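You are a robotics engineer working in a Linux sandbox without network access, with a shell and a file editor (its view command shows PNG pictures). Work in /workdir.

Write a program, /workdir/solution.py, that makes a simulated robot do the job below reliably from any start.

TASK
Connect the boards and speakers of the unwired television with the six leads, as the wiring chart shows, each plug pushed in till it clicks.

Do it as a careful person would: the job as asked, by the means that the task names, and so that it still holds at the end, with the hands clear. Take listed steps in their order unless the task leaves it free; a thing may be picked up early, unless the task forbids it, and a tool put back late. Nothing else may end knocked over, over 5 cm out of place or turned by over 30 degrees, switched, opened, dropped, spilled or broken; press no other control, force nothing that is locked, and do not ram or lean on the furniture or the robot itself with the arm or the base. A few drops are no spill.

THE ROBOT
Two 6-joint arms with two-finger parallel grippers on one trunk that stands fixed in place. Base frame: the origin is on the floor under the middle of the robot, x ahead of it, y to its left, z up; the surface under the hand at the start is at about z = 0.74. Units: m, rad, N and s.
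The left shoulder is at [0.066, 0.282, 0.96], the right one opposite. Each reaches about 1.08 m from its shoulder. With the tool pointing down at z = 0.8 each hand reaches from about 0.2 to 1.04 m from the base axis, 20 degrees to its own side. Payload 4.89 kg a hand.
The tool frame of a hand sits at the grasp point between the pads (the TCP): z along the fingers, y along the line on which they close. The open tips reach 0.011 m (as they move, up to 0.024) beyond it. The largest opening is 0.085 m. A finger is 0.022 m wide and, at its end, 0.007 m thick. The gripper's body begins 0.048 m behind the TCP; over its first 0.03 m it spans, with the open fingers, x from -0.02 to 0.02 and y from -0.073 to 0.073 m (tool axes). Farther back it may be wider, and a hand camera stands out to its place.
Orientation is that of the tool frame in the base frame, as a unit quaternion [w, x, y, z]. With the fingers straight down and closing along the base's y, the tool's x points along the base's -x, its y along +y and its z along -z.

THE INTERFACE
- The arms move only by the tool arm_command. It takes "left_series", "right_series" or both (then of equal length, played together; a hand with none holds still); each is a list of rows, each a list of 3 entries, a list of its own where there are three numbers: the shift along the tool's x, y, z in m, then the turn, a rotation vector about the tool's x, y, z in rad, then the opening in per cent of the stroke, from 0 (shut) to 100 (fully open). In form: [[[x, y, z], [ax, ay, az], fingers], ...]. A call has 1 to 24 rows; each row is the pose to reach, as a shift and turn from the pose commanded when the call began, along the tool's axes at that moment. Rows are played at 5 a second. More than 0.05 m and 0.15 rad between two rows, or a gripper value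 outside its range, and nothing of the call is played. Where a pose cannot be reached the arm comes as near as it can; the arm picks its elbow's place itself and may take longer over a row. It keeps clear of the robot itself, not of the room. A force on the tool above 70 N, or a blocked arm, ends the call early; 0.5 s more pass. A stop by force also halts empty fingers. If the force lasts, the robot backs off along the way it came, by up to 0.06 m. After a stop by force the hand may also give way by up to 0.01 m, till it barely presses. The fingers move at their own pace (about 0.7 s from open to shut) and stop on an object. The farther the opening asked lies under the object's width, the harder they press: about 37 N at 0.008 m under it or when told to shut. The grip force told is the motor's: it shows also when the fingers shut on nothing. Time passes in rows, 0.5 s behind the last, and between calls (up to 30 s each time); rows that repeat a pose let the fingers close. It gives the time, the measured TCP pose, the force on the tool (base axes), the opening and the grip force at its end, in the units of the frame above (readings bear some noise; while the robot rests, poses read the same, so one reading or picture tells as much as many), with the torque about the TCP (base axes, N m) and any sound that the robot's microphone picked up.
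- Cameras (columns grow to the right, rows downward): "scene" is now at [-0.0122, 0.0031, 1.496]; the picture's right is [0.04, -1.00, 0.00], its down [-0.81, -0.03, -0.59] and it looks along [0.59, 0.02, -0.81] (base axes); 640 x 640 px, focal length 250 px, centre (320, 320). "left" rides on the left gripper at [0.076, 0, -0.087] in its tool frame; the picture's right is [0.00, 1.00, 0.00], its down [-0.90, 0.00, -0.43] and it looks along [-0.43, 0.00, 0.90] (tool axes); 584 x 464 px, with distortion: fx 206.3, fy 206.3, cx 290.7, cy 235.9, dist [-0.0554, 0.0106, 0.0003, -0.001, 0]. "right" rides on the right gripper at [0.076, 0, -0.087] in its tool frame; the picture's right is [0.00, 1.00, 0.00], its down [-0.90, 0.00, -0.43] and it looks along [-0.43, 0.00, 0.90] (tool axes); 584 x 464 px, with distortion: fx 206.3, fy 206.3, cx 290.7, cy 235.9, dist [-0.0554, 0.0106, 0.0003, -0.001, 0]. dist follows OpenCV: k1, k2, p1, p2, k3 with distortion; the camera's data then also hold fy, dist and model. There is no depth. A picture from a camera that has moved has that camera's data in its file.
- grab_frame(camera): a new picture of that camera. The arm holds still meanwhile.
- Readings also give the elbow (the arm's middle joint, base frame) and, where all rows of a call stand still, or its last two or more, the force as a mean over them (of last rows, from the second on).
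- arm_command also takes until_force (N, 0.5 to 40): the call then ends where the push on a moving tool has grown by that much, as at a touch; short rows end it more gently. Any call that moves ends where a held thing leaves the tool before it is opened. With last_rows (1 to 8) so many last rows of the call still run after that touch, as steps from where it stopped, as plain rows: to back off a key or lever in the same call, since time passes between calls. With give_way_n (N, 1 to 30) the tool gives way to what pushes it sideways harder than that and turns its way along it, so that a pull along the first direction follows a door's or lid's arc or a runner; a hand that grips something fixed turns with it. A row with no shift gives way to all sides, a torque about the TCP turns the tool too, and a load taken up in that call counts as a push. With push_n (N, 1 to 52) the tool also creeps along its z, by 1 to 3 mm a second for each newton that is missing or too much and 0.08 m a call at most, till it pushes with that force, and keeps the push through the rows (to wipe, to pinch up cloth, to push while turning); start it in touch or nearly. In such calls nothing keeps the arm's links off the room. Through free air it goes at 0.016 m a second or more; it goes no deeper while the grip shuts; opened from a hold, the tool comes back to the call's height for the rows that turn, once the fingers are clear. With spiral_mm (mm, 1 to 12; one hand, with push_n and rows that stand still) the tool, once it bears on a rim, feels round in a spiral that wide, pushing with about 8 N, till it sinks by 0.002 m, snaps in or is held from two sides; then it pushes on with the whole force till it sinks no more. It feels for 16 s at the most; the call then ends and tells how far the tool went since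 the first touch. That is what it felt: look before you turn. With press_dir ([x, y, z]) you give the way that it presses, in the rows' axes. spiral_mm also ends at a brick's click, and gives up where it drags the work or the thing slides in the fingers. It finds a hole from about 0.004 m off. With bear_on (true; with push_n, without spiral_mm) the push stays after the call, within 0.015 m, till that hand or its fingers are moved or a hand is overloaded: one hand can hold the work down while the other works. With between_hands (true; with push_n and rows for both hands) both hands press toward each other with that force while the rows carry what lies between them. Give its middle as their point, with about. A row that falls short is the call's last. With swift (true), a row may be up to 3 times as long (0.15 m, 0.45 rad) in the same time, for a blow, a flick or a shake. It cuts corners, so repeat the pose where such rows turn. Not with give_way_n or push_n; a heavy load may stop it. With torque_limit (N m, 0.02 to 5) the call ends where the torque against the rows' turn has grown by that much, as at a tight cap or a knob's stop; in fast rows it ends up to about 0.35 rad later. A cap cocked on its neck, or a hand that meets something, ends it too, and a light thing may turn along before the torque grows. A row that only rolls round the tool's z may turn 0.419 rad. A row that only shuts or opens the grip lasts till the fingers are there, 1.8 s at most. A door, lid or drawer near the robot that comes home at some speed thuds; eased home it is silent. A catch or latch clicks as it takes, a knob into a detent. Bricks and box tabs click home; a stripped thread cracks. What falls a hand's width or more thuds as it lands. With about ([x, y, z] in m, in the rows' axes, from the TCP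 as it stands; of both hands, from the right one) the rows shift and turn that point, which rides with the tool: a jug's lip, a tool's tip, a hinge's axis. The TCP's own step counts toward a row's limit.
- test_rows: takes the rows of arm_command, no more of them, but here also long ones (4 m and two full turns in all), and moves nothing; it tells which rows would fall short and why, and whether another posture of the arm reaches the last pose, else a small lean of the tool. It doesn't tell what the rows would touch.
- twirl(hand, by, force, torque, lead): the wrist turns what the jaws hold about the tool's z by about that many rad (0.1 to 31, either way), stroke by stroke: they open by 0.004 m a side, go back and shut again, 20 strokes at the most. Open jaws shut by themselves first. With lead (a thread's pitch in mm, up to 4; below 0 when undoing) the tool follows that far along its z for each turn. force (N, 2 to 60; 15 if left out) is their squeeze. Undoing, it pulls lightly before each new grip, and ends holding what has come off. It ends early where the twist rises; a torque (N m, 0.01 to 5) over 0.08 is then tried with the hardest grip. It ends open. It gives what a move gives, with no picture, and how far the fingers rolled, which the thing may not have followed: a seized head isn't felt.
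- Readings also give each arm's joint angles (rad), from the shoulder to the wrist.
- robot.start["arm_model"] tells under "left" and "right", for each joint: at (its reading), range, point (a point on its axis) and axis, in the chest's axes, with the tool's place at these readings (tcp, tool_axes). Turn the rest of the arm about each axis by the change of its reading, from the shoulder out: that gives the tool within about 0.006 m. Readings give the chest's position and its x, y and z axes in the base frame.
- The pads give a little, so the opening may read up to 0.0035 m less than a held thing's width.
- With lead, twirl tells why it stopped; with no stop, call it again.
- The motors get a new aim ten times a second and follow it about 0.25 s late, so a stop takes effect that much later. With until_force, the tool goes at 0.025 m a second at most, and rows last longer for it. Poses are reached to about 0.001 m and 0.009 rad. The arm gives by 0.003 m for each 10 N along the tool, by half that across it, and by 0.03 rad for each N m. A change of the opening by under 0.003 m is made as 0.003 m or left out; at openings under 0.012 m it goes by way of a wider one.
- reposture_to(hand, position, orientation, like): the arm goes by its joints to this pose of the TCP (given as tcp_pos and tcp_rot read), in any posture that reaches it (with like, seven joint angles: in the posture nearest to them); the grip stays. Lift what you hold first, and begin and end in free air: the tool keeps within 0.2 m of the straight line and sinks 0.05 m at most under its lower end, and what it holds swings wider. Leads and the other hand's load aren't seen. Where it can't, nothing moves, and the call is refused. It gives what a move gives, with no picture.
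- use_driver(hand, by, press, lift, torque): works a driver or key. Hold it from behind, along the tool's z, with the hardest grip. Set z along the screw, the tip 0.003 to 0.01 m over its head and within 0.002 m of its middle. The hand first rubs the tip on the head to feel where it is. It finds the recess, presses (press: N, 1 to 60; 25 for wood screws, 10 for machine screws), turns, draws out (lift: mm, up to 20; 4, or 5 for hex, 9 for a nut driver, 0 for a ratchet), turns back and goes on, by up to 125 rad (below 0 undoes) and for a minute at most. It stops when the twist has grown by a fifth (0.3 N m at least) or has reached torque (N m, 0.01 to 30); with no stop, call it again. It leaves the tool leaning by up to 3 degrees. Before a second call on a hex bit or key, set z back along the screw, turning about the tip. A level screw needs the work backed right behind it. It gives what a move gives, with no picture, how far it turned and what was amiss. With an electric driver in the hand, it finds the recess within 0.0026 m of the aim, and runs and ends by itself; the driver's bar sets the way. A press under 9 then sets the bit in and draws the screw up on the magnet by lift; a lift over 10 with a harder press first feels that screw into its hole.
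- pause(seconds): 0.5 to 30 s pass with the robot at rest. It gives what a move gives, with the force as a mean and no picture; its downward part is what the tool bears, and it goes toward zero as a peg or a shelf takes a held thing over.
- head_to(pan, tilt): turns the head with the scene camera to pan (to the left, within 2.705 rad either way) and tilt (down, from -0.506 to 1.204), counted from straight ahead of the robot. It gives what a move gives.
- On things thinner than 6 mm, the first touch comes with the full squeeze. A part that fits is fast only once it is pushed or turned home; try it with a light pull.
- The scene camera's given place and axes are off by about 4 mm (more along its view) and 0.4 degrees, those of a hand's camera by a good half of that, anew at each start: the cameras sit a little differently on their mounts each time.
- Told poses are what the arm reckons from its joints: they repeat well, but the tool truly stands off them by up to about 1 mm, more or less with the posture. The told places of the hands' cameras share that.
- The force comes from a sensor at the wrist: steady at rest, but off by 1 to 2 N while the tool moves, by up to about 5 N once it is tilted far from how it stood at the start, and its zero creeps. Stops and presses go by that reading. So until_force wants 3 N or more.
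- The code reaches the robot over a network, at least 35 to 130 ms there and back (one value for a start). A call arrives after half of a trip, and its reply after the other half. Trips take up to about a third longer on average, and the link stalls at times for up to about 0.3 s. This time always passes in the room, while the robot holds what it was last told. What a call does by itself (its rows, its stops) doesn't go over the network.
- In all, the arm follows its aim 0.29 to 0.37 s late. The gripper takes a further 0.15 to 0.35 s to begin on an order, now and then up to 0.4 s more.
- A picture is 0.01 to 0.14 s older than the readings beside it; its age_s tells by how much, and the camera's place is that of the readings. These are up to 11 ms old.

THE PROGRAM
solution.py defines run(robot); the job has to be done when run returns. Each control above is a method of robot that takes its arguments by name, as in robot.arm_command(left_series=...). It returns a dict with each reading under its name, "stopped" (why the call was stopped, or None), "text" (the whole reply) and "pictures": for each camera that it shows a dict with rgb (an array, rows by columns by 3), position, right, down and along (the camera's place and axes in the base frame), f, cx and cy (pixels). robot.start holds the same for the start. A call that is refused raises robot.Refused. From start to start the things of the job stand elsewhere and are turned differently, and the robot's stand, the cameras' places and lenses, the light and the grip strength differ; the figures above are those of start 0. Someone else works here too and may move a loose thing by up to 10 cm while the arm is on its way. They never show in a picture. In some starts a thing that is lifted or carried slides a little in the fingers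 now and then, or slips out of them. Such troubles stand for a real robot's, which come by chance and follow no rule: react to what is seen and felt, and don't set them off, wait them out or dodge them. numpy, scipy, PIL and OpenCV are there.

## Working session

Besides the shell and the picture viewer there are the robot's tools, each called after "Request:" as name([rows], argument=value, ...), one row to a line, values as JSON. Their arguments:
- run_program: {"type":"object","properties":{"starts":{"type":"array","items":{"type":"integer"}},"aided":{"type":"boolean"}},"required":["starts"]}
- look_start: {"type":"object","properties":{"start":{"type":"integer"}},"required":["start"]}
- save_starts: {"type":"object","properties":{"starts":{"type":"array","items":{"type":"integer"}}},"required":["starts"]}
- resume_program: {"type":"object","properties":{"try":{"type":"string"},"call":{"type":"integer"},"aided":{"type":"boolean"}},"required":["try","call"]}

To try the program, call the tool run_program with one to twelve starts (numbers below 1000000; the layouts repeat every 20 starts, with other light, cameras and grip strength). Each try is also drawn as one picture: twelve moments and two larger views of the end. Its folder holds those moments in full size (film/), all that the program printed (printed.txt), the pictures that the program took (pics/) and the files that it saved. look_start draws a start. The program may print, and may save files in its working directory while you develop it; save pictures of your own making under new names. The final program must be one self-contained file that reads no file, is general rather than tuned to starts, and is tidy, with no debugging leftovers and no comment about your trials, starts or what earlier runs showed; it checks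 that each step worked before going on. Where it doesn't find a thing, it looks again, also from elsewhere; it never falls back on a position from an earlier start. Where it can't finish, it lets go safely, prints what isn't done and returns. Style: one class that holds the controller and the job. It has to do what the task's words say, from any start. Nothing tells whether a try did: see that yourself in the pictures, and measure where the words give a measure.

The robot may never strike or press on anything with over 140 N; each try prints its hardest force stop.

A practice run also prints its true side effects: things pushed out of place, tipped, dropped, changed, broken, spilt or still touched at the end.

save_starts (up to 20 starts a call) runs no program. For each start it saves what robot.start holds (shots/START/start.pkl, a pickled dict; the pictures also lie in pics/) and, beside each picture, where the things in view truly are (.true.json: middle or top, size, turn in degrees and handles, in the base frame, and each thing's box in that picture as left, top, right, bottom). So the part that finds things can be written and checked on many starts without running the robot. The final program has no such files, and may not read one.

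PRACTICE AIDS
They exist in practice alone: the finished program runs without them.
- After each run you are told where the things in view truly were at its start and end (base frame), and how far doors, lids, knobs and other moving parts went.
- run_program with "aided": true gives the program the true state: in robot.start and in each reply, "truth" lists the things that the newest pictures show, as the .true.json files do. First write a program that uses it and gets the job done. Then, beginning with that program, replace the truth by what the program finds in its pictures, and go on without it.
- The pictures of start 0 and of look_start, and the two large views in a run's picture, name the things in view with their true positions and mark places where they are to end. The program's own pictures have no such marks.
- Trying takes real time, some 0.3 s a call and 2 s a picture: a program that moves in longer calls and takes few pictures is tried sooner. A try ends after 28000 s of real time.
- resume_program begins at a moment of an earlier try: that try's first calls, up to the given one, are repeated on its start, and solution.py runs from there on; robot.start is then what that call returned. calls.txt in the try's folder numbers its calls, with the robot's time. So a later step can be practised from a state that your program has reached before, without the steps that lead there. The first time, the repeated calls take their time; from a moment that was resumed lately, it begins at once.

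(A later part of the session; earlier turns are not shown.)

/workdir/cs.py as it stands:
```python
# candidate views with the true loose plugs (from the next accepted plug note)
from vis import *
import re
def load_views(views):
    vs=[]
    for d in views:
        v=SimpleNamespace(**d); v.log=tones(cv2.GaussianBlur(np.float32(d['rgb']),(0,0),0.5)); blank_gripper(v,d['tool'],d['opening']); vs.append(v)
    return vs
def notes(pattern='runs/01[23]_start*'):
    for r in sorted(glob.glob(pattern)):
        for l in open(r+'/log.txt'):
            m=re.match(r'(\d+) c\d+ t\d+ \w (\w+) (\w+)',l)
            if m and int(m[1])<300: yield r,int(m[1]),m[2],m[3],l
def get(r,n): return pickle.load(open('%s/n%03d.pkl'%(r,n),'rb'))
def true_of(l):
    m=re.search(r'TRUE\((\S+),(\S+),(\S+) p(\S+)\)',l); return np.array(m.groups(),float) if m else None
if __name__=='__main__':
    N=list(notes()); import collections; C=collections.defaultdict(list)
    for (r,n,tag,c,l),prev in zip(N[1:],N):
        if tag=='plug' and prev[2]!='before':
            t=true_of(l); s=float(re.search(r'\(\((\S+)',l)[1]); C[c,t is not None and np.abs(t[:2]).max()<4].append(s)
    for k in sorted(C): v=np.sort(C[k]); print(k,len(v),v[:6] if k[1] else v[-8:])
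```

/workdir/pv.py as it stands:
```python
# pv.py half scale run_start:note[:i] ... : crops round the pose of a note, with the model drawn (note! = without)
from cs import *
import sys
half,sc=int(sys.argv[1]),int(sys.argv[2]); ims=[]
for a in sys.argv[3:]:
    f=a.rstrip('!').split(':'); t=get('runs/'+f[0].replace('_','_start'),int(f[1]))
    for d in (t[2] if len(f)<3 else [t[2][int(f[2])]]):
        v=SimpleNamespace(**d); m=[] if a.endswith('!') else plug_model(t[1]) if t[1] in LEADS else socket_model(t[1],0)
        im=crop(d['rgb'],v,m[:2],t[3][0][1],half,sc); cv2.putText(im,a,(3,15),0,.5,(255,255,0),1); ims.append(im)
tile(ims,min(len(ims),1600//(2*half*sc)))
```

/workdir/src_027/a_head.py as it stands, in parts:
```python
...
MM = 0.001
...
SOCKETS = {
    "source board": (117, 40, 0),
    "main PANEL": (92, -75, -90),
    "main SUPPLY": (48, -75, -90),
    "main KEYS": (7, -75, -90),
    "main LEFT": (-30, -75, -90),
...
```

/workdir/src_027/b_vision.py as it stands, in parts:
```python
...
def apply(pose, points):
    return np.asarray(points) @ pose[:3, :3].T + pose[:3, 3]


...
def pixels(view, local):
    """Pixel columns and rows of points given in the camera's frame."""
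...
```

Request:
run_program(starts=[121,122,124,127,128,129,132,133,136,139,141,159])

```text
start 121: the program ran to its end; ended at 1120 s after 489 calls; force stops 0; side effects: none; picture: runs/028_start121/film.png
truly, at the start (base frame, m): white lead middle [0.862, -0.246, 0.751]; white lead plug middle [0.768, -0.246, 0.752], turned 0.0 degrees; white lead plug middle [0.957, -0.248, 0.752], turned 178.0 degrees; red lead middle [0.84, 0.37, 0.751]; red lead plug middle [0.723, 0.37, 0.752], turned 0.0 degrees; red lead plug middle [0.957, 0.37, 0.752], turned -180.0 degrees; yellow lead middle [0.84, 0.43, 0.751]; yellow lead plug middle [0.736, 0.43, 0.752], turned 5.0 degrees; yellow lead plug middle [0.944, 0.43, 0.752], turned 175.0 degrees; grey lead middle [0.862, -0.306, 0.751]; grey lead plug middle [0.755, -0.305, 0.752], turned -3.0 degrees; grey lead plug middle [0.968, -0.308, 0.752], turned -179.0 degrees; blue lead middle [0.861, -0.361, 0.75]; blue lead plug middle [0.725, -0.36, 0.752], turned -7.0 degrees; blue lead plug middle [0.998, -0.363, 0.752], turned 179.0 degrees; green lead middle [0.84, 0.49, 0.751]
truly, at the end (base frame, m): white lead middle [0.918, 0.085, 0.773]; white lead plug middle [0.958, 0.12, 0.778], turned -6.0 degrees; red lead middle [0.924, 0.103, 0.78]; red lead plug middle [0.908, 0.2, 0.778], turned 164.0 degrees; red lead plug middle [0.894, 0.01, 0.778], turned 24.0 degrees; yellow lead middle [0.815, 0.186, 0.772]; yellow lead plug middle [0.788, 0.266, 0.778], turned -76.0 degrees; yellow lead plug middle [0.86, 0.201, 0.778], turned 121.0 degrees; grey lead middle [0.822, 0.086, 0.773]; grey lead plug middle [0.736, 0.1, 0.778], turned -52.0 degrees; grey lead plug middle [0.853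, 0.009, 0.778], turned -178.0 degrees; blue lead middle [0.82, 0.135, 0.77]; blue lead plug middle [0.752, 0.215, 0.778], turned 94.0 degrees; blue lead plug middle [0.816, 0.009, 0.778], turned -85.0 degrees; green lead middle [0.754, 0.052, 0.772]; green lead plug middle [0.782, 0.009, 0.778], turned 115.0 degrees
the white plug does not come up freely | All twelve plugs are home. | real 2569 s

start 122: the program ran to its end; ended at 1177 s after 512 calls; force stops 0; side effects: none; picture: runs/028_start122/film.png
truly, at the start (base frame, m): white lead middle [0.829, -0.282, 0.751]; white lead plug middle [0.735, -0.283, 0.752], turned 1.0 degrees; white lead plug middle [0.923, -0.28, 0.752], turned 180.0 degrees; red lead middle [0.84, 0.32, 0.751]; red lead plug middle [0.723, 0.32, 0.752], turned 0.0 degrees; red lead plug middle [0.956, 0.32, 0.752], turned -180.0 degrees; yellow lead middle [0.84, 0.38, 0.751]; yellow lead plug middle [0.736, 0.38, 0.752], turned 5.0 degrees; yellow lead plug middle [0.944, 0.38, 0.752], turned 175.0 degrees; grey lead middle [0.83, -0.342, 0.751]; grey lead plug middle [0.723, -0.343, 0.752], turned -2.0 degrees; grey lead plug middle [0.936, -0.34, 0.752], turned -178.0 degrees; blue lead middle [0.83, -0.397, 0.75]; blue lead plug middle [0.694, -0.398, 0.752], turned -5.0 degrees; blue lead plug middle [0.967, -0.395, 0.752], turned 180.0 degrees; green lead plug middle [0.924, 0.44, 0.752], turned 179.0 degrees
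truly, at the end (base frame, m): white lead middle [0.925, 0.034, 0.773]; white lead plug middle [0.964, 0.068, 0.778], turned 138.0 degrees; red lead middle [0.93, 0.051, 0.781]; red lead plug middle [0.916, 0.149, 0.778], turned 80.0 degrees; yellow lead middle [0.822, 0.136, 0.772]; yellow lead plug middle [0.796, 0.216, 0.778], turned -96.0 degrees; yellow lead plug middle [0.867, 0.15, 0.778], turned -6.0 degrees; grey lead middle [0.828, 0.036, 0.773]; grey lead plug middle [0.743, 0.051, 0.778], turned 152.0 degrees; grey lead plug middle [0.858, -0.041, 0.778], turned -157.0 degrees; blue lead middle [0.827, 0.084, 0.769]; blue lead plug middle [0.76, 0.165, 0.778], turned 29.0 degrees; blue lead plug middle [0.821, -0.042, 0.778], turned -79.0 degrees; green lead middle [0.759, 0.002, 0.772]; green lead plug middle [0.787, -0.041, 0.778], turned 54.0 degrees; green lead plug middle [0.731, -0.04, 0.778], turned -80.0 degrees
All twelve plugs are home. | real 2617 s

start 124: the program ran to its end; ended at 848 s after 389 calls; force stops 0; side effects: none; picture: runs/028_start124/film.png
truly, at the start (base frame, m): white lead middle [0.746, -0.194, 0.751]; white lead plug middle [0.651, -0.194, 0.752], turned 0.0 degrees; white lead plug middle [0.84, -0.195, 0.752], turned 179.0 degrees; red lead middle [0.74, 0.42, 0.751]; red lead plug middle [0.623, 0.42, 0.752], turned 0.0 degrees; red lead plug middle [0.857, 0.42, 0.752], turned -180.0 degrees; yellow lead middle [0.74, 0.48, 0.751]; yellow lead plug middle [0.636, 0.48, 0.752], turned 5.0 degrees; yellow lead plug middle [0.844, 0.48, 0.752], turned 175.0 degrees; grey lead middle [0.745, -0.254, 0.751]; grey lead plug middle [0.639, -0.254, 0.752], turned -3.0 degrees; grey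 lead plug middle [0.852, -0.255, 0.752], turned -179.0 degrees; blue lead middle [0.745, -0.309, 0.75]; blue lead plug middle [0.608, -0.308, 0.752], turned -6.0 degrees; blue lead plug middle [0.881, -0.31, 0.752], turned 179.0 degrees; green lead middle [0.74, 0.54, 0.751]
truly, at the end (base frame, m): white lead middle [0.841, 0.133, 0.772]; white lead plug middle [0.838, 0.059, 0.778], turned -46.0 degrees; white lead plug middle [0.858, 0.17, 0.778], turned -158.0 degrees; red lead middle [0.814, 0.149, 0.772]; red lead plug middle [0.808, 0.251, 0.778], turned -121.0 degrees; red lead plug middle [0.794, 0.059, 0.778], turned 13.0 degrees; yellow lead middle [0.715, 0.236, 0.772]; yellow lead plug middle [0.688, 0.316, 0.778], turned -106.0 degrees; yellow lead plug middle [0.76, 0.251, 0.778], turned -19.0 degrees; grey lead middle [0.722, 0.136, 0.773]; grey lead plug middle [0.636, 0.15, 0.778], turned 94.0 degrees; grey lead plug middle [0.753, 0.059, 0.778], turned -102.0 degrees; blue lead middle [0.72, 0.185, 0.769]; blue lead plug middle [0.716, 0.059, 0.778], turned -32.0 degrees; green lead middle [0.654, 0.102, 0.772]; green lead plug middle [0.682, 0.059, 0.778], turned 100.0 degrees
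All twelve plugs are home. | real 2086 s

start 127: the program ran to its end; ended at 899 s after 399 calls; force stops 0; side effects: none; picture: runs/028_start127/film.png
truly, at the start (base frame, m): white lead middle [0.688, -0.243, 0.751]; white lead plug middle [0.593, -0.245, 0.752], turned 1.0 degrees; white lead plug middle [0.782, -0.242, 0.752], turned 180.0 degrees; red lead middle [0.69, 0.37, 0.751]; red lead plug middle [0.573, 0.37, 0.752], turned 0.0 degrees; red lead plug middle [0.807, 0.37, 0.752], turned -180.0 degrees; yellow lead middle [0.69, 0.43, 0.751]; yellow lead plug middle [0.586, 0.43, 0.752], turned 5.0 degrees; yellow lead plug middle [0.794, 0.43, 0.752], turned 175.0 degrees; grey lead middle [0.689, -0.303, 0.751]; grey lead plug middle [0.582, -0.305, 0.752], turned -1.0 degrees; grey lead plug middle [0.795, -0.301, 0.752], turned -178.0 degrees; blue lead middle [0.689, -0.358, 0.75]; blue lead plug middle [0.553, -0.36, 0.752], turned -5.0 degrees; blue lead plug middle [0.826, -0.356, 0.752], turned -180.0 degrees; green lead middle [0.69, 0.49, 0.751]
truly, at the end (base frame, m): white lead middle [0.769, 0.085, 0.773]; white lead plug middle [0.788, 0.009, 0.778], turned -148.0 degrees; white lead plug middle [0.808, 0.12, 0.778], turned 37.0 degrees; red lead middle [0.773, 0.102, 0.78]; red lead plug middle [0.758, 0.201, 0.778], turned -51.0 degrees; red lead plug middle [0.744, 0.009, 0.778], turned 88.0 degrees; yellow lead middle [0.665, 0.186, 0.772]; yellow lead plug middle [0.638, 0.266, 0.778], turned -83.0 degrees; yellow lead plug middle [0.71, 0.201, 0.778], turned 95.0 degrees; grey lead middle [0.672, 0.086, 0.773]; grey lead plug middle [0.586, 0.1, 0.778], turned 50.0 degrees; grey lead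 plug middle [0.703, 0.009, 0.778], turned -77.0 degrees; blue lead middle [0.67, 0.135, 0.769]; blue lead plug middle [0.666, 0.009, 0.778], turned -91.0 degrees; green lead middle [0.604, 0.052, 0.773]; green lead plug middle [0.632, 0.009, 0.778], turned 53.0 degrees
All twelve plugs are home. | real 2113 s

start 128: the program ran to its end; ended at 1150 s after 528 calls; force stops 0; side effects: none; picture: runs/028_start128/film.png
truly, at the start (base frame, m): white lead middle [0.717, -0.252, 0.751]; white lead plug middle [0.622, -0.25, 0.752], turned -1.0 degrees; white lead plug middle [0.811, -0.254, 0.752], turned 178.0 degrees; red lead middle [0.69, 0.37, 0.751]; red lead plug middle [0.573, 0.37, 0.752], turned 0.0 degrees; red lead plug middle [0.807, 0.37, 0.752], turned -180.0 degrees; yellow lead middle [0.69, 0.43, 0.751]; yellow lead plug middle [0.586, 0.43, 0.752], turned 5.0 degrees; yellow lead plug middle [0.794, 0.43, 0.752], turned 175.0 degrees; grey lead middle [0.715, -0.312, 0.751]; grey lead plug middle [0.609, -0.309, 0.752], turned -4.0 degrees; grey lead plug middle [0.822, -0.315, 0.752], turned -180.0 degrees; blue lead middle [0.714, -0.367, 0.75]; blue lead plug middle [0.577, -0.364, 0.752], turned -7.0 degrees; blue lead plug middle [0.85, -0.37, 0.752], turned 178.0 degrees; green lead middle [0.69, 0.49, 0.751]
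truly, at the end (base frame, m): white lead middle [0.783, 0.083, 0.774]; white lead plug middle [0.801, 0.008, 0.778], turned 26.0 degrees; white lead plug middle [0.823, 0.118, 0.778], turned -74.0 degrees; red lead middle [0.788, 0.101, 0.78]; red lead plug middle [0.775, 0.2, 0.778], turned -10.0 degrees; red lead plug middle [0.757, 0.009, 0.778], turned -90.0 degrees; yellow lead middle [0.682, 0.188, 0.772]; yellow lead plug middle [0.727, 0.201, 0.778], turned 127.0 degrees; grey lead middle [0.687, 0.087, 0.773]; grey lead plug middle [0.601, 0.103, 0.778], turned 113.0 degrees; grey lead plug middle [0.716, 0.01, 0.778], turned 8.0 degrees; blue lead middle [0.686, 0.136, 0.769]; blue lead plug middle [0.679, 0.01, 0.778], turned -56.0 degrees; green lead middle [0.618, 0.055, 0.772]; green lead plug middle [0.645, 0.011, 0.778], turned 62.0 degrees; green lead plug middle [0.589, 0.012, 0.778], turned -87.0 degrees
the white plug did not click into the source board socket | POP | All twelve plugs are home. | real 2715 s

start 129: the program ran to its end; ended at 863 s after 402 calls; force stops 0; side effects: none; picture: runs/028_start129/film.png
truly, at the start (base frame, m): white lead middle [0.803, -0.142, 0.751]; white lead plug middle [0.709, -0.146, 0.752], turned 3.0 degrees; white lead plug middle [0.897, -0.138, 0.752], turned -179.0 degrees; red lead middle [0.79, 0.47, 0.751]; red lead plug middle [0.673, 0.47, 0.752], turned 0.0 degrees; red lead plug middle [0.907, 0.47, 0.752], turned -180.0 degrees; yellow lead middle [0.79, 0.53, 0.751]; yellow lead plug middle [0.686, 0.53, 0.752], turned 5.0 degrees; yellow lead plug middle [0.894, 0.53, 0.752], turned 175.0 degrees; grey lead middle [0.805, -0.202, 0.751]; grey lead plug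 middle [0.699, -0.206, 0.752], turned 0.0 degrees; grey lead plug middle [0.912, -0.197, 0.752], turned -176.0 degrees; blue lead middle [0.807, -0.257, 0.75]; blue lead plug middle [0.671, -0.262, 0.752], turned -4.0 degrees; blue lead plug middle [0.944, -0.251, 0.752], turned -178.0 degrees; green lead middle [0.79, 0.59, 0.751]
truly, at the end (base frame, m): white lead middle [0.89, 0.183, 0.772]; white lead plug middle [0.888, 0.109, 0.778], turned -8.0 degrees; white lead plug middle [0.908, 0.22, 0.778], turned -145.0 degrees; red lead middle [0.866, 0.2, 0.776]; red lead plug middle [0.857, 0.3, 0.778], turned -135.0 degrees; red lead plug middle [0.844, 0.109, 0.778], turned -23.0 degrees; yellow lead middle [0.765, 0.286, 0.772]; yellow lead plug middle [0.738, 0.366, 0.778], turned -105.0 degrees; yellow lead plug middle [0.81, 0.301, 0.778], turned -124.0 degrees; grey lead middle [0.772, 0.186, 0.773]; grey lead plug middle [0.686, 0.2, 0.778], turned 175.0 degrees; grey lead plug middle [0.803, 0.109, 0.778], turned 178.0 degrees; blue lead middle [0.77, 0.235, 0.769]; blue lead plug middle [0.766, 0.109, 0.778], turned -91.0 degrees; green lead middle [0.704, 0.152, 0.772]; green lead plug middle [0.732, 0.109, 0.778], turned 125.0 degrees
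All twelve plugs are home. | real 2173 s

start 132: the program ran to its end; ended at 898 s after 390 calls; force stops 0; side effects: none; picture: runs/028_start132/film.png
truly, at the start (base frame, m): white lead middle [0.664, -0.195, 0.751]; white lead plug middle [0.57, -0.202, 0.752], turned 5.0 degrees; white lead plug middle [0.758, -0.189, 0.752], turned -177.0 degrees; red lead middle [0.69, 0.42, 0.751]; red lead plug middle [0.573, 0.42, 0.752], turned 0.0 degrees; red lead plug middle [0.807, 0.42, 0.752], turned -180.0 degrees; yellow lead middle [0.69, 0.48, 0.751]; yellow lead plug middle [0.586, 0.48, 0.752], turned 5.0 degrees; yellow lead plug middle [0.794, 0.48, 0.752], turned 175.0 degrees; grey lead middle [0.669, -0.255, 0.751]; grey lead plug middle [0.562, -0.263, 0.752], turned 2.0 degrees; grey lead plug middle [0.775, -0.248, 0.752], turned -174.0 degrees; blue lead middle [0.673, -0.31, 0.75]; blue lead plug middle [0.536, -0.32, 0.752], turned -2.0 degrees; blue lead plug middle [0.809, -0.3, 0.752], turned -177.0 degrees; green lead middle [0.69, 0.54, 0.751]
truly, at the end (base frame, m): white lead middle [0.768, 0.133, 0.773]; white lead plug middle [0.788, 0.059, 0.778], turned -126.0 degrees; white lead plug middle [0.808, 0.17, 0.778], turned 128.0 degrees; red lead middle [0.773, 0.152, 0.781]; red lead plug middle [0.758, 0.251, 0.778], turned 77.0 degrees; red lead plug middle [0.744, 0.059, 0.778], turned 116.0 degrees; yellow lead middle [0.665, 0.236, 0.772]; yellow lead plug middle [0.71, 0.251, 0.778], turned 129.0 degrees; grey lead middle [0.672, 0.136, 0.773]; grey lead plug middle [0.586, 0.15, 0.778], turned 62.0 degrees; grey lead plug middle [0.703, 0.059, 0.778], turned -59.0 degrees; blue lead middle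 [0.67, 0.185, 0.769]; blue lead plug middle [0.666, 0.059, 0.778], turned -9.0 degrees; green lead middle [0.604, 0.102, 0.772]; green lead plug middle [0.632, 0.059, 0.778], turned -109.0 degrees; green lead plug middle [0.576, 0.059, 0.778], turned -108.0 degrees
All twelve plugs are home. | real 2185 s

start 133: the program ran to its end; ended at 929 s after 407 calls; force stops 0; side effects: none; picture: runs/028_start133/film.png
truly, at the start (base frame, m): white lead middle [0.708, -0.251, 0.751]; white lead plug middle [0.614, -0.257, 0.752], turned 4.0 degrees; white lead plug middle [0.801, -0.245, 0.752], turned -177.0 degrees; red lead middle [0.69, 0.37, 0.751]; red lead plug middle [0.573, 0.37, 0.752], turned 0.0 degrees; red lead plug middle [0.806, 0.37, 0.752], turned -180.0 degrees; yellow lead middle [0.69, 0.43, 0.751]; yellow lead plug middle [0.586, 0.43, 0.752], turned 5.0 degrees; yellow lead plug middle [0.794, 0.43, 0.752], turned 175.0 degrees; grey lead middle [0.711, -0.311, 0.751]; grey lead plug middle [0.605, -0.317, 0.752], turned 1.0 degrees; grey lead plug middle [0.818, -0.304, 0.752], turned -175.0 degrees; blue lead middle [0.715, -0.366, 0.75]; blue lead plug middle [0.578, -0.374, 0.752], turned -2.0 degrees; blue lead plug middle [0.851, -0.357, 0.752], turned -177.0 degrees; green lead middle [0.69, 0.49, 0.751]
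truly, at the end (base frame, m): white lead middle [0.769, 0.085, 0.773]; white lead plug middle [0.788, 0.009, 0.778], turned -82.0 degrees; white lead plug middle [0.808, 0.12, 0.778], turned 169.0 degrees; red lead middle [0.773, 0.103, 0.78]; red lead plug middle [0.758, 0.201, 0.778], turned -47.0 degrees; red lead plug middle [0.744, 0.009, 0.778], turned 14.0 degrees; yellow lead middle [0.664, 0.186, 0.772]; yellow lead plug middle [0.638, 0.266, 0.778], turned -87.0 degrees; yellow lead plug middle [0.71, 0.201, 0.778], turned 107.0 degrees; grey lead middle [0.672, 0.086, 0.773]; grey lead plug middle [0.586, 0.1, 0.778], turned -29.0 degrees; grey lead plug middle [0.703, 0.009, 0.778], turned -77.0 degrees; blue lead middle [0.67, 0.135, 0.769]; blue lead plug middle [0.666, 0.009, 0.778], turned -86.0 degrees; green lead middle [0.604, 0.052, 0.773]; green lead plug middle [0.632, 0.009, 0.778], turned 157.0 degrees
All twelve plugs are home. | real 2152 s

start 136: the program ran to its end; ended at 920 s after 410 calls; force stops 0; side effects: none; picture: runs/028_start136/film.png
truly, at the start (base frame, m): white lead middle [0.76, -0.241, 0.751]; white lead plug middle [0.666, -0.237, 0.752], turned -2.0 degrees; white lead plug middle [0.854, -0.246, 0.752], turned 176.0 degrees; red lead middle [0.74, 0.37, 0.751]; red lead plug middle [0.623, 0.37, 0.752], turned 0.0 degrees; red lead plug middle [0.857, 0.37, 0.752], turned -180.0 degrees; yellow lead middle [0.74, 0.43, 0.751]; yellow lead plug middle [0.636, 0.43, 0.752], turned 5.0 degrees; yellow lead plug middle [0.844, 0.43, 0.752], turned 175.0 degrees; grey lead middle [0.757, -0.301, 0.751]; grey lead plug middle [0.651, -0.296, 0.752], turned -5.0 degrees; grey lead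 plug middle [0.864, -0.307, 0.752], turned 179.0 degrees; blue lead middle [0.754, -0.356, 0.75]; blue lead plug middle [0.618, -0.349, 0.752], turned -9.0 degrees; blue lead plug middle [0.891, -0.363, 0.752], turned 176.0 degrees; green lead middle [0.74, 0.49, 0.751]
truly, at the end (base frame, m): white lead middle [0.818, 0.085, 0.774]; white lead plug middle [0.838, 0.009, 0.778], turned -127.0 degrees; white lead plug middle [0.858, 0.12, 0.778], turned -92.0 degrees; red lead middle [0.823, 0.102, 0.781]; red lead plug middle [0.808, 0.201, 0.778], turned -71.0 degrees; red lead plug middle [0.794, 0.009, 0.778], turned 106.0 degrees; yellow lead middle [0.715, 0.186, 0.772]; yellow lead plug middle [0.759, 0.201, 0.778], turned 144.0 degrees; grey lead middle [0.722, 0.086, 0.773]; grey lead plug middle [0.636, 0.1, 0.778], turned 154.0 degrees; grey lead plug middle [0.753, 0.009, 0.778], turned -85.0 degrees; blue lead middle [0.72, 0.135, 0.769]; blue lead plug middle [0.716, 0.009, 0.778], turned -81.0 degrees; green lead middle [0.654, 0.052, 0.773]; green lead plug middle [0.682, 0.009, 0.778], turned -109.0 degrees; green lead plug middle [0.626, 0.008, 0.778], turned 109.0 degrees
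All twelve plugs are home. | real 2274 s

start 139: the program ran to its end; ended at 1139 s after 498 calls; force stops 0; side effects: none; picture: runs/028_start139/film.png
truly, at the start (base frame, m): white lead middle [0.84, -0.205, 0.751]; white lead plug middle [0.746, -0.202, 0.752], turned -1.0 degrees; white lead plug middle [0.934, -0.208, 0.752], turned 177.0 degrees; red lead middle [0.84, 0.42, 0.751]; red lead plug middle [0.723, 0.42, 0.752], turned 0.0 degrees; red lead plug middle [0.957, 0.42, 0.752], turned -180.0 degrees; yellow lead middle [0.84, 0.48, 0.751]; yellow lead plug middle [0.736, 0.48, 0.752], turned 5.0 degrees; yellow lead plug middle [0.944, 0.48, 0.752], turned 175.0 degrees; grey lead middle [0.838, -0.265, 0.751]; grey lead plug middle [0.732, -0.262, 0.752], turned -4.0 degrees; grey lead plug middle [0.945, -0.268, 0.752], turned 180.0 degrees; blue lead middle [0.837, -0.32, 0.75]; blue lead plug middle [0.7, -0.316, 0.752], turned -8.0 degrees; blue lead plug middle [0.973, -0.324, 0.752], turned 178.0 degrees; green lead middle [0.84, 0.54, 0.751]
truly, at the end (base frame, m): white lead middle [0.939, 0.134, 0.772]; white lead plug middle [0.938, 0.059, 0.778], turned -71.0 degrees; white lead plug middle [0.958, 0.17, 0.778], turned -152.0 degrees; red lead middle [0.913, 0.15, 0.772]; red lead plug middle [0.908, 0.251, 0.778], turned 156.0 degrees; red lead plug middle [0.894, 0.059, 0.778], turned 131.0 degrees; yellow lead middle [0.815, 0.237, 0.772]; yellow lead plug middle [0.788, 0.316, 0.778], turned -102.0 degrees; yellow lead plug middle [0.86, 0.251, 0.778], turned -12.0 degrees; grey lead middle [0.822, 0.137, 0.773]; grey lead plug middle [0.736, 0.15, 0.778], turned 102.0 degrees; grey lead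 plug middle [0.853, 0.059, 0.778], turned -7.0 degrees; blue lead middle [0.82, 0.185, 0.769]; blue lead plug middle [0.816, 0.059, 0.778], turned -111.0 degrees; green lead middle [0.754, 0.102, 0.772]; green lead plug middle [0.782, 0.059, 0.778], turned 36.0 degrees
All twelve plugs are home. | real 2616 s

start 141: the program ran to its end; ended at 1064 s after 473 calls; force stops 0; side effects: none; picture: runs/028_start141/film.png
truly, at the start (base frame, m): white lead middle [0.862, -0.246, 0.751]; white lead plug middle [0.768, -0.246, 0.752], turned 0.0 degrees; white lead plug middle [0.957, -0.248, 0.752], turned 178.0 degrees; red lead middle [0.84, 0.37, 0.751]; red lead plug middle [0.723, 0.37, 0.752], turned 0.0 degrees; red lead plug middle [0.957, 0.37, 0.752], turned -180.0 degrees; yellow lead middle [0.84, 0.43, 0.751]; yellow lead plug middle [0.736, 0.43, 0.752], turned 5.0 degrees; yellow lead plug middle [0.944, 0.43, 0.752], turned 175.0 degrees; grey lead middle [0.862, -0.306, 0.751]; grey lead plug middle [0.755, -0.305, 0.752], turned -3.0 degrees; grey lead plug middle [0.968, -0.308, 0.752], turned -179.0 degrees; blue lead middle [0.861, -0.361, 0.75]; blue lead plug middle [0.725, -0.36, 0.752], turned -7.0 degrees; blue lead plug middle [0.998, -0.363, 0.752], turned 179.0 degrees; green lead middle [0.84, 0.49, 0.751]
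truly, at the end (base frame, m): white lead middle [0.914, 0.085, 0.773]; white lead plug middle [0.954, 0.12, 0.778], turned 122.0 degrees; red lead middle [0.915, 0.1, 0.783]; red lead plug middle [0.903, 0.201, 0.778], turned 98.0 degrees; red lead plug middle [0.89, 0.009, 0.778], turned 11.0 degrees; yellow lead middle [0.811, 0.186, 0.772]; yellow lead plug middle [0.782, 0.265, 0.778], turned -68.0 degrees; yellow lead plug middle [0.855, 0.201, 0.778], turned 93.0 degrees; grey lead middle [0.818, 0.086, 0.774]; grey lead plug middle [0.732, 0.099, 0.778], turned 1.0 degrees; grey lead plug middle [0.849, 0.009, 0.778], turned -47.0 degrees; blue lead middle [0.816, 0.135, 0.769]; blue lead plug middle [0.747, 0.214, 0.778], turned 170.0 degrees; blue lead plug middle [0.812, 0.008, 0.778], turned -63.0 degrees; green lead middle [0.75, 0.051, 0.773]; green lead plug middle [0.778, 0.008, 0.778], turned 54.0 degrees
All twelve plugs are home. | real 2449 s

start 159: the program ran to its end; ended at 1124 s after 494 calls; force stops 0; side effects: none; picture: runs/028_start159/film.png
truly, at the start (base frame, m): white lead middle [0.84, -0.205, 0.751]; white lead plug middle [0.746, -0.202, 0.752], turned -1.0 degrees; white lead plug middle [0.934, -0.208, 0.752], turned 177.0 degrees; red lead middle [0.84, 0.42, 0.751]; red lead plug middle [0.723, 0.42, 0.752], turned 0.0 degrees; red lead plug middle [0.957, 0.42, 0.752], turned -180.0 degrees; yellow lead middle [0.84, 0.48, 0.751]; yellow lead plug middle [0.736, 0.48, 0.752], turned 5.0 degrees; yellow lead plug middle [0.944, 0.48, 0.752], turned 175.0 degrees; grey lead middle [0.838, -0.265, 0.751]; grey lead plug middle [0.732, -0.262, 0.752], turned -4.0 degrees; grey lead plug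 middle [0.945, -0.268, 0.752], turned 180.0 degrees; blue lead middle [0.837, -0.32, 0.75]; blue lead plug middle [0.7, -0.316, 0.752], turned -8.0 degrees; blue lead plug middle [0.973, -0.324, 0.752], turned 178.0 degrees; green lead middle [0.84, 0.54, 0.751]
truly, at the end (base frame, m): white lead middle [0.942, 0.131, 0.772]; white lead plug middle [0.939, 0.056, 0.778], turned -50.0 degrees; white lead plug middle [0.959, 0.167, 0.778], turned 177.0 degrees; red lead middle [0.915, 0.146, 0.772]; red lead plug middle [0.909, 0.248, 0.778], turned 139.0 degrees; red lead plug middle [0.895, 0.056, 0.778], turned -7.0 degrees; yellow lead middle [0.816, 0.233, 0.772]; yellow lead plug middle [0.861, 0.248, 0.778], turned 111.0 degrees; grey lead middle [0.823, 0.133, 0.773]; grey lead plug middle [0.737, 0.147, 0.778], turned 30.0 degrees; grey lead plug middle [0.854, 0.056, 0.778], turned 52.0 degrees; blue lead middle [0.821, 0.182, 0.769]; blue lead plug middle [0.817, 0.056, 0.778], turned -88.0 degrees; green lead middle [0.755, 0.099, 0.772]; green lead plug middle [0.783, 0.056, 0.778], turned -91.0 degrees; green lead plug middle [0.727, 0.056, 0.778], turned -59.0 degrees
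All twelve plugs are home. | real 2590 s
```

```bash
cd /workdir && python3 brief.py 028_128 | cut -c1-230 | tail -22; python3 brief.py 028_121 | grep -B1 -A2 '  !' | cut -c1-220; for s in 121 122 124 127 128 129 132 133 136 139 141 159; do echo -n "$s: snaps $(grep -c 'push.*True' runs/028_start$s/log.txt) rock $(grep -cE 'push (roll|yaw|pitch)' runs/028_start$s/log.txt) "; python3 brief.py 028_$s | grep '^seat' | tail -1; done
```

```text
3 c15 set <695.5 78.5 740.0|0.3 -0.0 0.0> med 0.42
5 c17 L blue [0.43] R+0 {0.46 -125,-442,16,179 } w11 held0.00(-0.1 ) eaker0.41(-2.7,-1.6) roof10.8/0 2:7!
17 c53 R blue [0.33] R+0 {0.41 81,-42,30,-79 } w11 held0.00(-0.4 )  LEFT0.46(-0.4,-1.5) roof9.1/1 0:11!
28 c81 L yellow [0.44] L+0 {0.46 -113,349,11,180 } tch1.2 w15 held0.00(0.9 ) board0.36(0.7,-0.4) roof6.9/0 0:13!
41 c113 L yellow [0.42] L-0 {0.26 -62,-26,27,-93 } tch0.8 w15 held0.00(-0.4 ) utlet0.35(-1.4,0.0) roof7.1/3 -0:14!
53 c139 L grey [0.47] R+0 {0.47 -93,-389,13,179 } w19 held0.00(-0.9 ) board0.43(-0.7,-0.6) roof8.0/1 -0:12!
65 c174 R grey [0.36] R+0 {0.19 103,-12,31,-13 } w19 held0.00(-0.2 )  KEYS0.49(0.6,-1.5) roof9.4/-2 0:10!
76 c200 R white [0.60] R+0 {0.58 -79,-330,15,178 } w27 held0.00(0.6 ) PANEL0.50(0.2,-0.2) roof10.6/0 -2:14 r-1:9 y-1:10 p1:7!
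91 c236 R white [0.51] L+0 {0.37 48,114,25,110 } tch3.1 w27 w28 held0.00(-0.8 ) board0.46(-0.7,0.5) roof8.4/-1 0:14 r0:13 y1:13 p4:8 r7:11
  Trouble: the white plug did not click into the source board socket
107 c275 set <708.3 80.7 740.0|-1.0 -0.0 0.0> med 0.28
109 c277 L white [0.23] L+0 {0.37 34,109,41,101 } w27 held0.00(-0.7 ) board0.47(1.7,0.9) roof5.2/-9 -0:17!
120 c303 L red [0.28] L+0 {0.45 -147,286,12,-178 } tch0.2 w23 held0.00(0.2 ) utlet0.44(0.1,-0.3) roof6.6/-0 0:10!
133 c338 L red [0.44] L+0 {0.45 -84,-50,29,-150 } tch-1.0 w23 held0.00(-0.4 ) UPPLY0.45(1.0,0.2) roof7.4/6 0:10!
145 c364 L green [0.34] L+0 {0.46 -115,407,9,-178 } tch2.9 w11 held0.00(1.8 ) RIGHT0.44(-0.3,0.1) roof7.1/-1 0:10!
158 c396 L green [0.37] L+0 {0.40 -72,101,28,98 } tch0.3 w11 held0.00(-0.8 ) eaker0.43(-0.1,0.1) roof8.1/13 0:15!
seat 170 28/23 39/27 25/21 28/19 21/11 33/23 17/24 12/20 35/20 25/18 41/28 41/25 39/29
183 c449 L white [0.30][0.22][0.41] L+0 {0.42 92,-74,36,-83 } w27
  ! c463  ['heard: pop']
 w27 held0.00(0.1 ) PANEL0.50(0.8,0.3) roof5.8/-0 -1:10!
seat 196 29/20 41/28 24/20 30/23 23/11 35/22 42/29 38/23 27/16 40/26 40/26 39/30 28/22 39/25 24/15 28/21 22/13 32/21 46/34 35/24 26/20 35/31 39/24 35/27
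  All twelve plugs are home.
107 c294 L white [0.38] L+10 {0.40 50,116,26,111 } tch2.5 w27
  ! c306 stopped in row 5 (left hand): the held thing left the tool; the commanded pose is now the  []
  Trouble: the white plug does not come up freely
114 c310 L white [0.45] L+10 {0.38 54,117,26,108 } tch2.1 w27 held0.00(1.2 ) board0.47(-0.6,1.5) roof7.0/3 0:15!
121: snaps 12 rock 4 seat 179 27/19 37/23 22/17 26/17 18/9 23/12 33/18 35/28 23/16 22/19 34/27 37/24 34/30
122: snaps 12 rock 8 seat 188 28/20 37/22 26/22 24/18 23/16 25/20 41/29 33/20 23/17 39/28 38/23 33/24
124: snaps 12 rock 0 seat 155 34/24 39/29 34/27 36/25 29/21 33/20 44/28 39/28 30/26 39/29 40/27 42/25
127: snaps 12 rock 0 seat 155 31/25 39/25 27/23 33/24 25/17 33/20 42/29 27/20 32/22 40/27 37/27 36/23
128: snaps 13 rock 7 seat 196 29/20 41/28 24/20 30/23 23/11 35/22 42/29 38/23 27/16 40/26 40/26 39/30 28/22 39/25 24/15 28/21 22/13 32/21 46/34 35/24 26/20 35/31 39/24 35/27
129: snaps 12 rock 2 seat 157 29/20 40/29 26/18 33/23 22/16 31/20 41/33 40/29 24/25 28/28 39/29 40/26 40/23
132: snaps 12 rock 0 seat 155 32/23 36/27 30/21 29/18 25/16 32/19 38/27 35/20 31/20 39/26 35/25 35/25
133: snaps 12 rock 0 seat 155 29/22 39/25 20/16 25/17 23/14 31/24 45/30 37/20 27/13 44/27 39/24 39/25
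136: snaps 12 rock 1 seat 156 34/24 41/29 27/21 34/22 25/20 35/23 44/31 33/25 34/22 43/29 40/28 44/28
139: snaps 12 rock 5 seat 186 38/27 38/24 33/25 36/24 29/23 36/21 45/34 44/25 37/22 43/30 41/26 36/24
141: snaps 12 rock 6 seat 174 24/18 36/29 24/16 21/14 15/11 18/12 35/23 34/29 38/25 25/6 41/24 38/26 38/27
159: snaps 12 rock 8 seat 190 33/28 41/27 34/28 35/24 31/19 33/25 36/32 38/30 30/26 36/29 41/33 40/22
```

View /workdir/runs/028_start128/film.png

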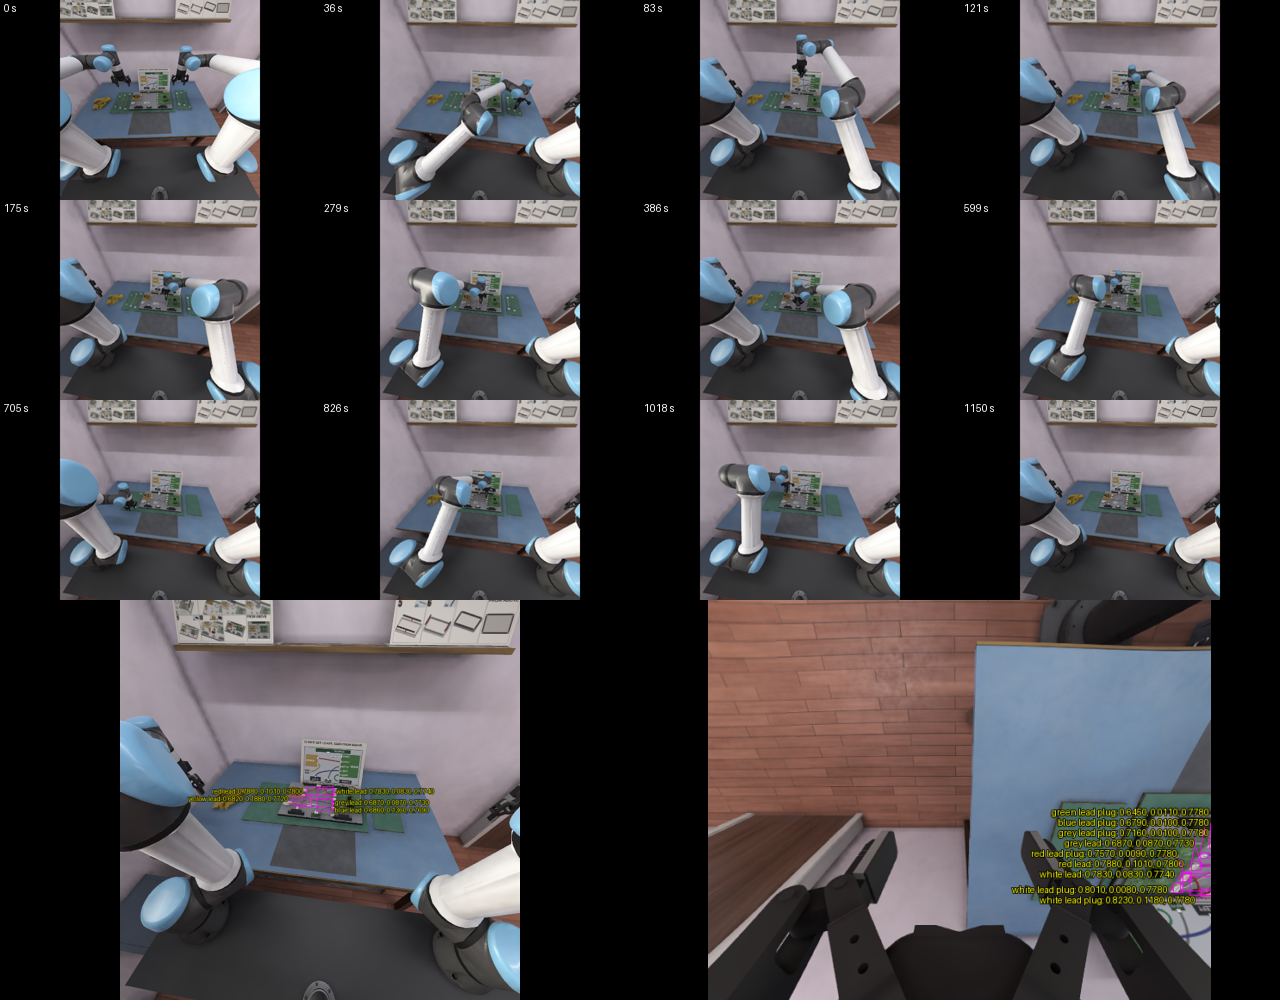

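```bash
cd /workdir && grep -n "seated main PANEL" runs/028_start128/log.txt runs/028_start129/log.txt | cut -c1-170; n=$(grep "seated main PANEL" runs/028_start128/log.txt | sed -n 2p | cut -d' ' -f1); m=$(grep "seated main PANEL" runs/028_start129/log.txt | tail -1 | cut -d' ' -f1); grep seated runs/028_start129/log.txt | sed -n 8,11p | cut -c1-150; python3 pv.py 40 4 028_128:$n! 028_128:$n
```

```text
runs/028_start128/log.txt:177:176 c435 t994 L seated main PANEL p66 (0.17) [0.17 0.24 0.18 0.13]
runs/028_start128/log.txt:178:177 c437 t996 L seated main PANEL p67 (0.12) [0.12 0.20 0.08 0.14]
runs/028_start128/log.txt:204:202 c492 t1095 L seated main PANEL p85 (0.42) [0.42 0.29 0.09 0.17]
runs/028_start128/log.txt:216:214 c516 t1129 L seated main PANEL p97 (0.46) [0.46 0.34 0.08 0.13]
runs/028_start129/log.txt:163:163 c388 t842 L seated main PANEL p60 (0.41) [0.41 0.33 0.09 0.16]
164 c390 t844 L seated source board p61 (0.40) [0.40 0.29 0.08 0.16]
165 c392 t846 L seated supply outlet p62 (0.24) [0.24 0.25 0.06 -0.01]
166 c394 t849 L seated supply outlet p63 (0.28) [0.28 0.28 0.03 -0.03]
167 c396 t852 L seated main SUPPLY p64 (0.39) [0.39 0.29 0.02 0.00]
```

View /workdir/v/a.png

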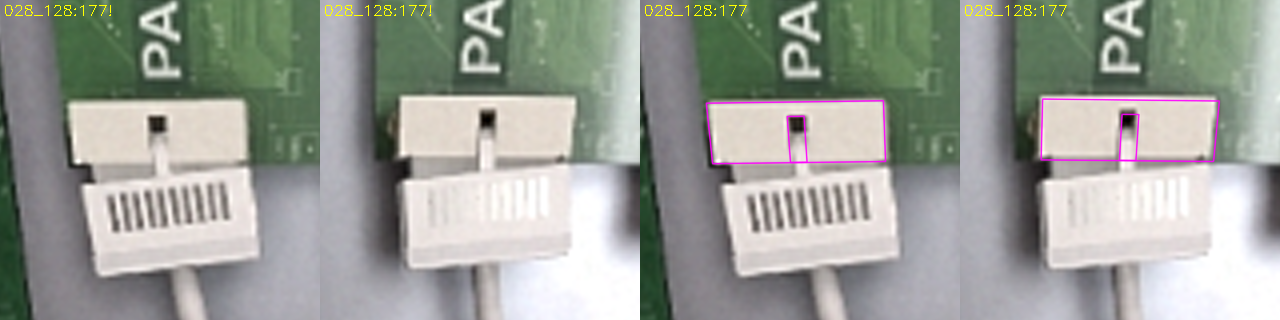

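```bash
cd /workdir && cat cs.py | head -30; cat > seats.py <<'E'
# seats.py run start... : rectified crops of the last inspection of every socket
from cs import *
import sys,re
rows=[]
for st in sys.argv[2:]:
    d='runs/%s_start%s'%(sys.argv[1],st); last={}
    for l in open(d+'/log.txt'):
        m=re.match(r'(\d+) c\d+ t\d+ \w seated (.*?) p\d+',l)
        if m: last[m[2]]=int(m[1])
    row=[]
    for name in SOCKETS:
        t=get(d,last[name]); dd=t[2][-1]; v=SimpleNamespace(**dd); P=t[3][0][1]
        xs=np.linspace(13,-21,136); ys=np.linspace(16.5,-16.5,132)
        pts=np.stack(np.broadcast_arrays(xs[:,None],ys,4.6),-1)*MM
        im=cv2.remap(dd['rgb'],*pixels(v,apply(np.linalg.inv(v.pose)@P,pts)),cv2.INTER_CUBIC).copy()
        if not row: cv2.putText(im,st,(2,12),0,.45,(255,0,255),1)
        row.append(im)
    rows.append(np.hstack(row))
cv2.imwrite('v/a.png',np.vstack(rows)[...,::-1])
E
python3 seats.py 028 121 122 124 127 128 129 132 133 136 139 141 159
```

```text
# candidate views with the true loose plugs (from the next accepted plug note)
from vis import *
import re
def load_views(views):
    vs=[]
    for d in views:
        v=SimpleNamespace(**d); v.log=tones(cv2.GaussianBlur(np.float32(d['rgb']),(0,0),0.5)); blank_gripper(v,d['tool'],d['opening']); vs.append(v)
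    return vs
def notes(pattern='runs/01[23]_start*'):
    for r in sorted(glob.glob(pattern)):
        for l in open(r+'/log.txt'):
            m=re.match(r'(\d+) c\d+ t\d+ \w (\w+) (\w+)',l)
            if m and int(m[1])<300: yield r,int(m[1]),m[2],m[3],l
def get(r,n): return pickle.load(open('%s/n%03d.pkl'%(r,n),'rb'))
def true_of(l):
    m=re.search(r'TRUE\((\S+),(\S+),(\S+) p(\S+)\)',l); return np.array(m.groups(),float) if m else None
if __name__=='__main__':
    N=list(notes()); import collections; C=collections.defaultdict(list)
    for (r,n,tag,c,l),prev in zip(N[1:],N):
        if tag=='plug' and prev[2]!='before':
            t=true_of(l); s=float(re.search(r'\(\((\S+)',l)[1]); C[c,t is not None and np.abs(t[:2]).max()<4].append(s)
    for k in sorted(C): v=np.sort(C[k]); print(k,len(v),v[:6] if k[1] else v[-8:])
```

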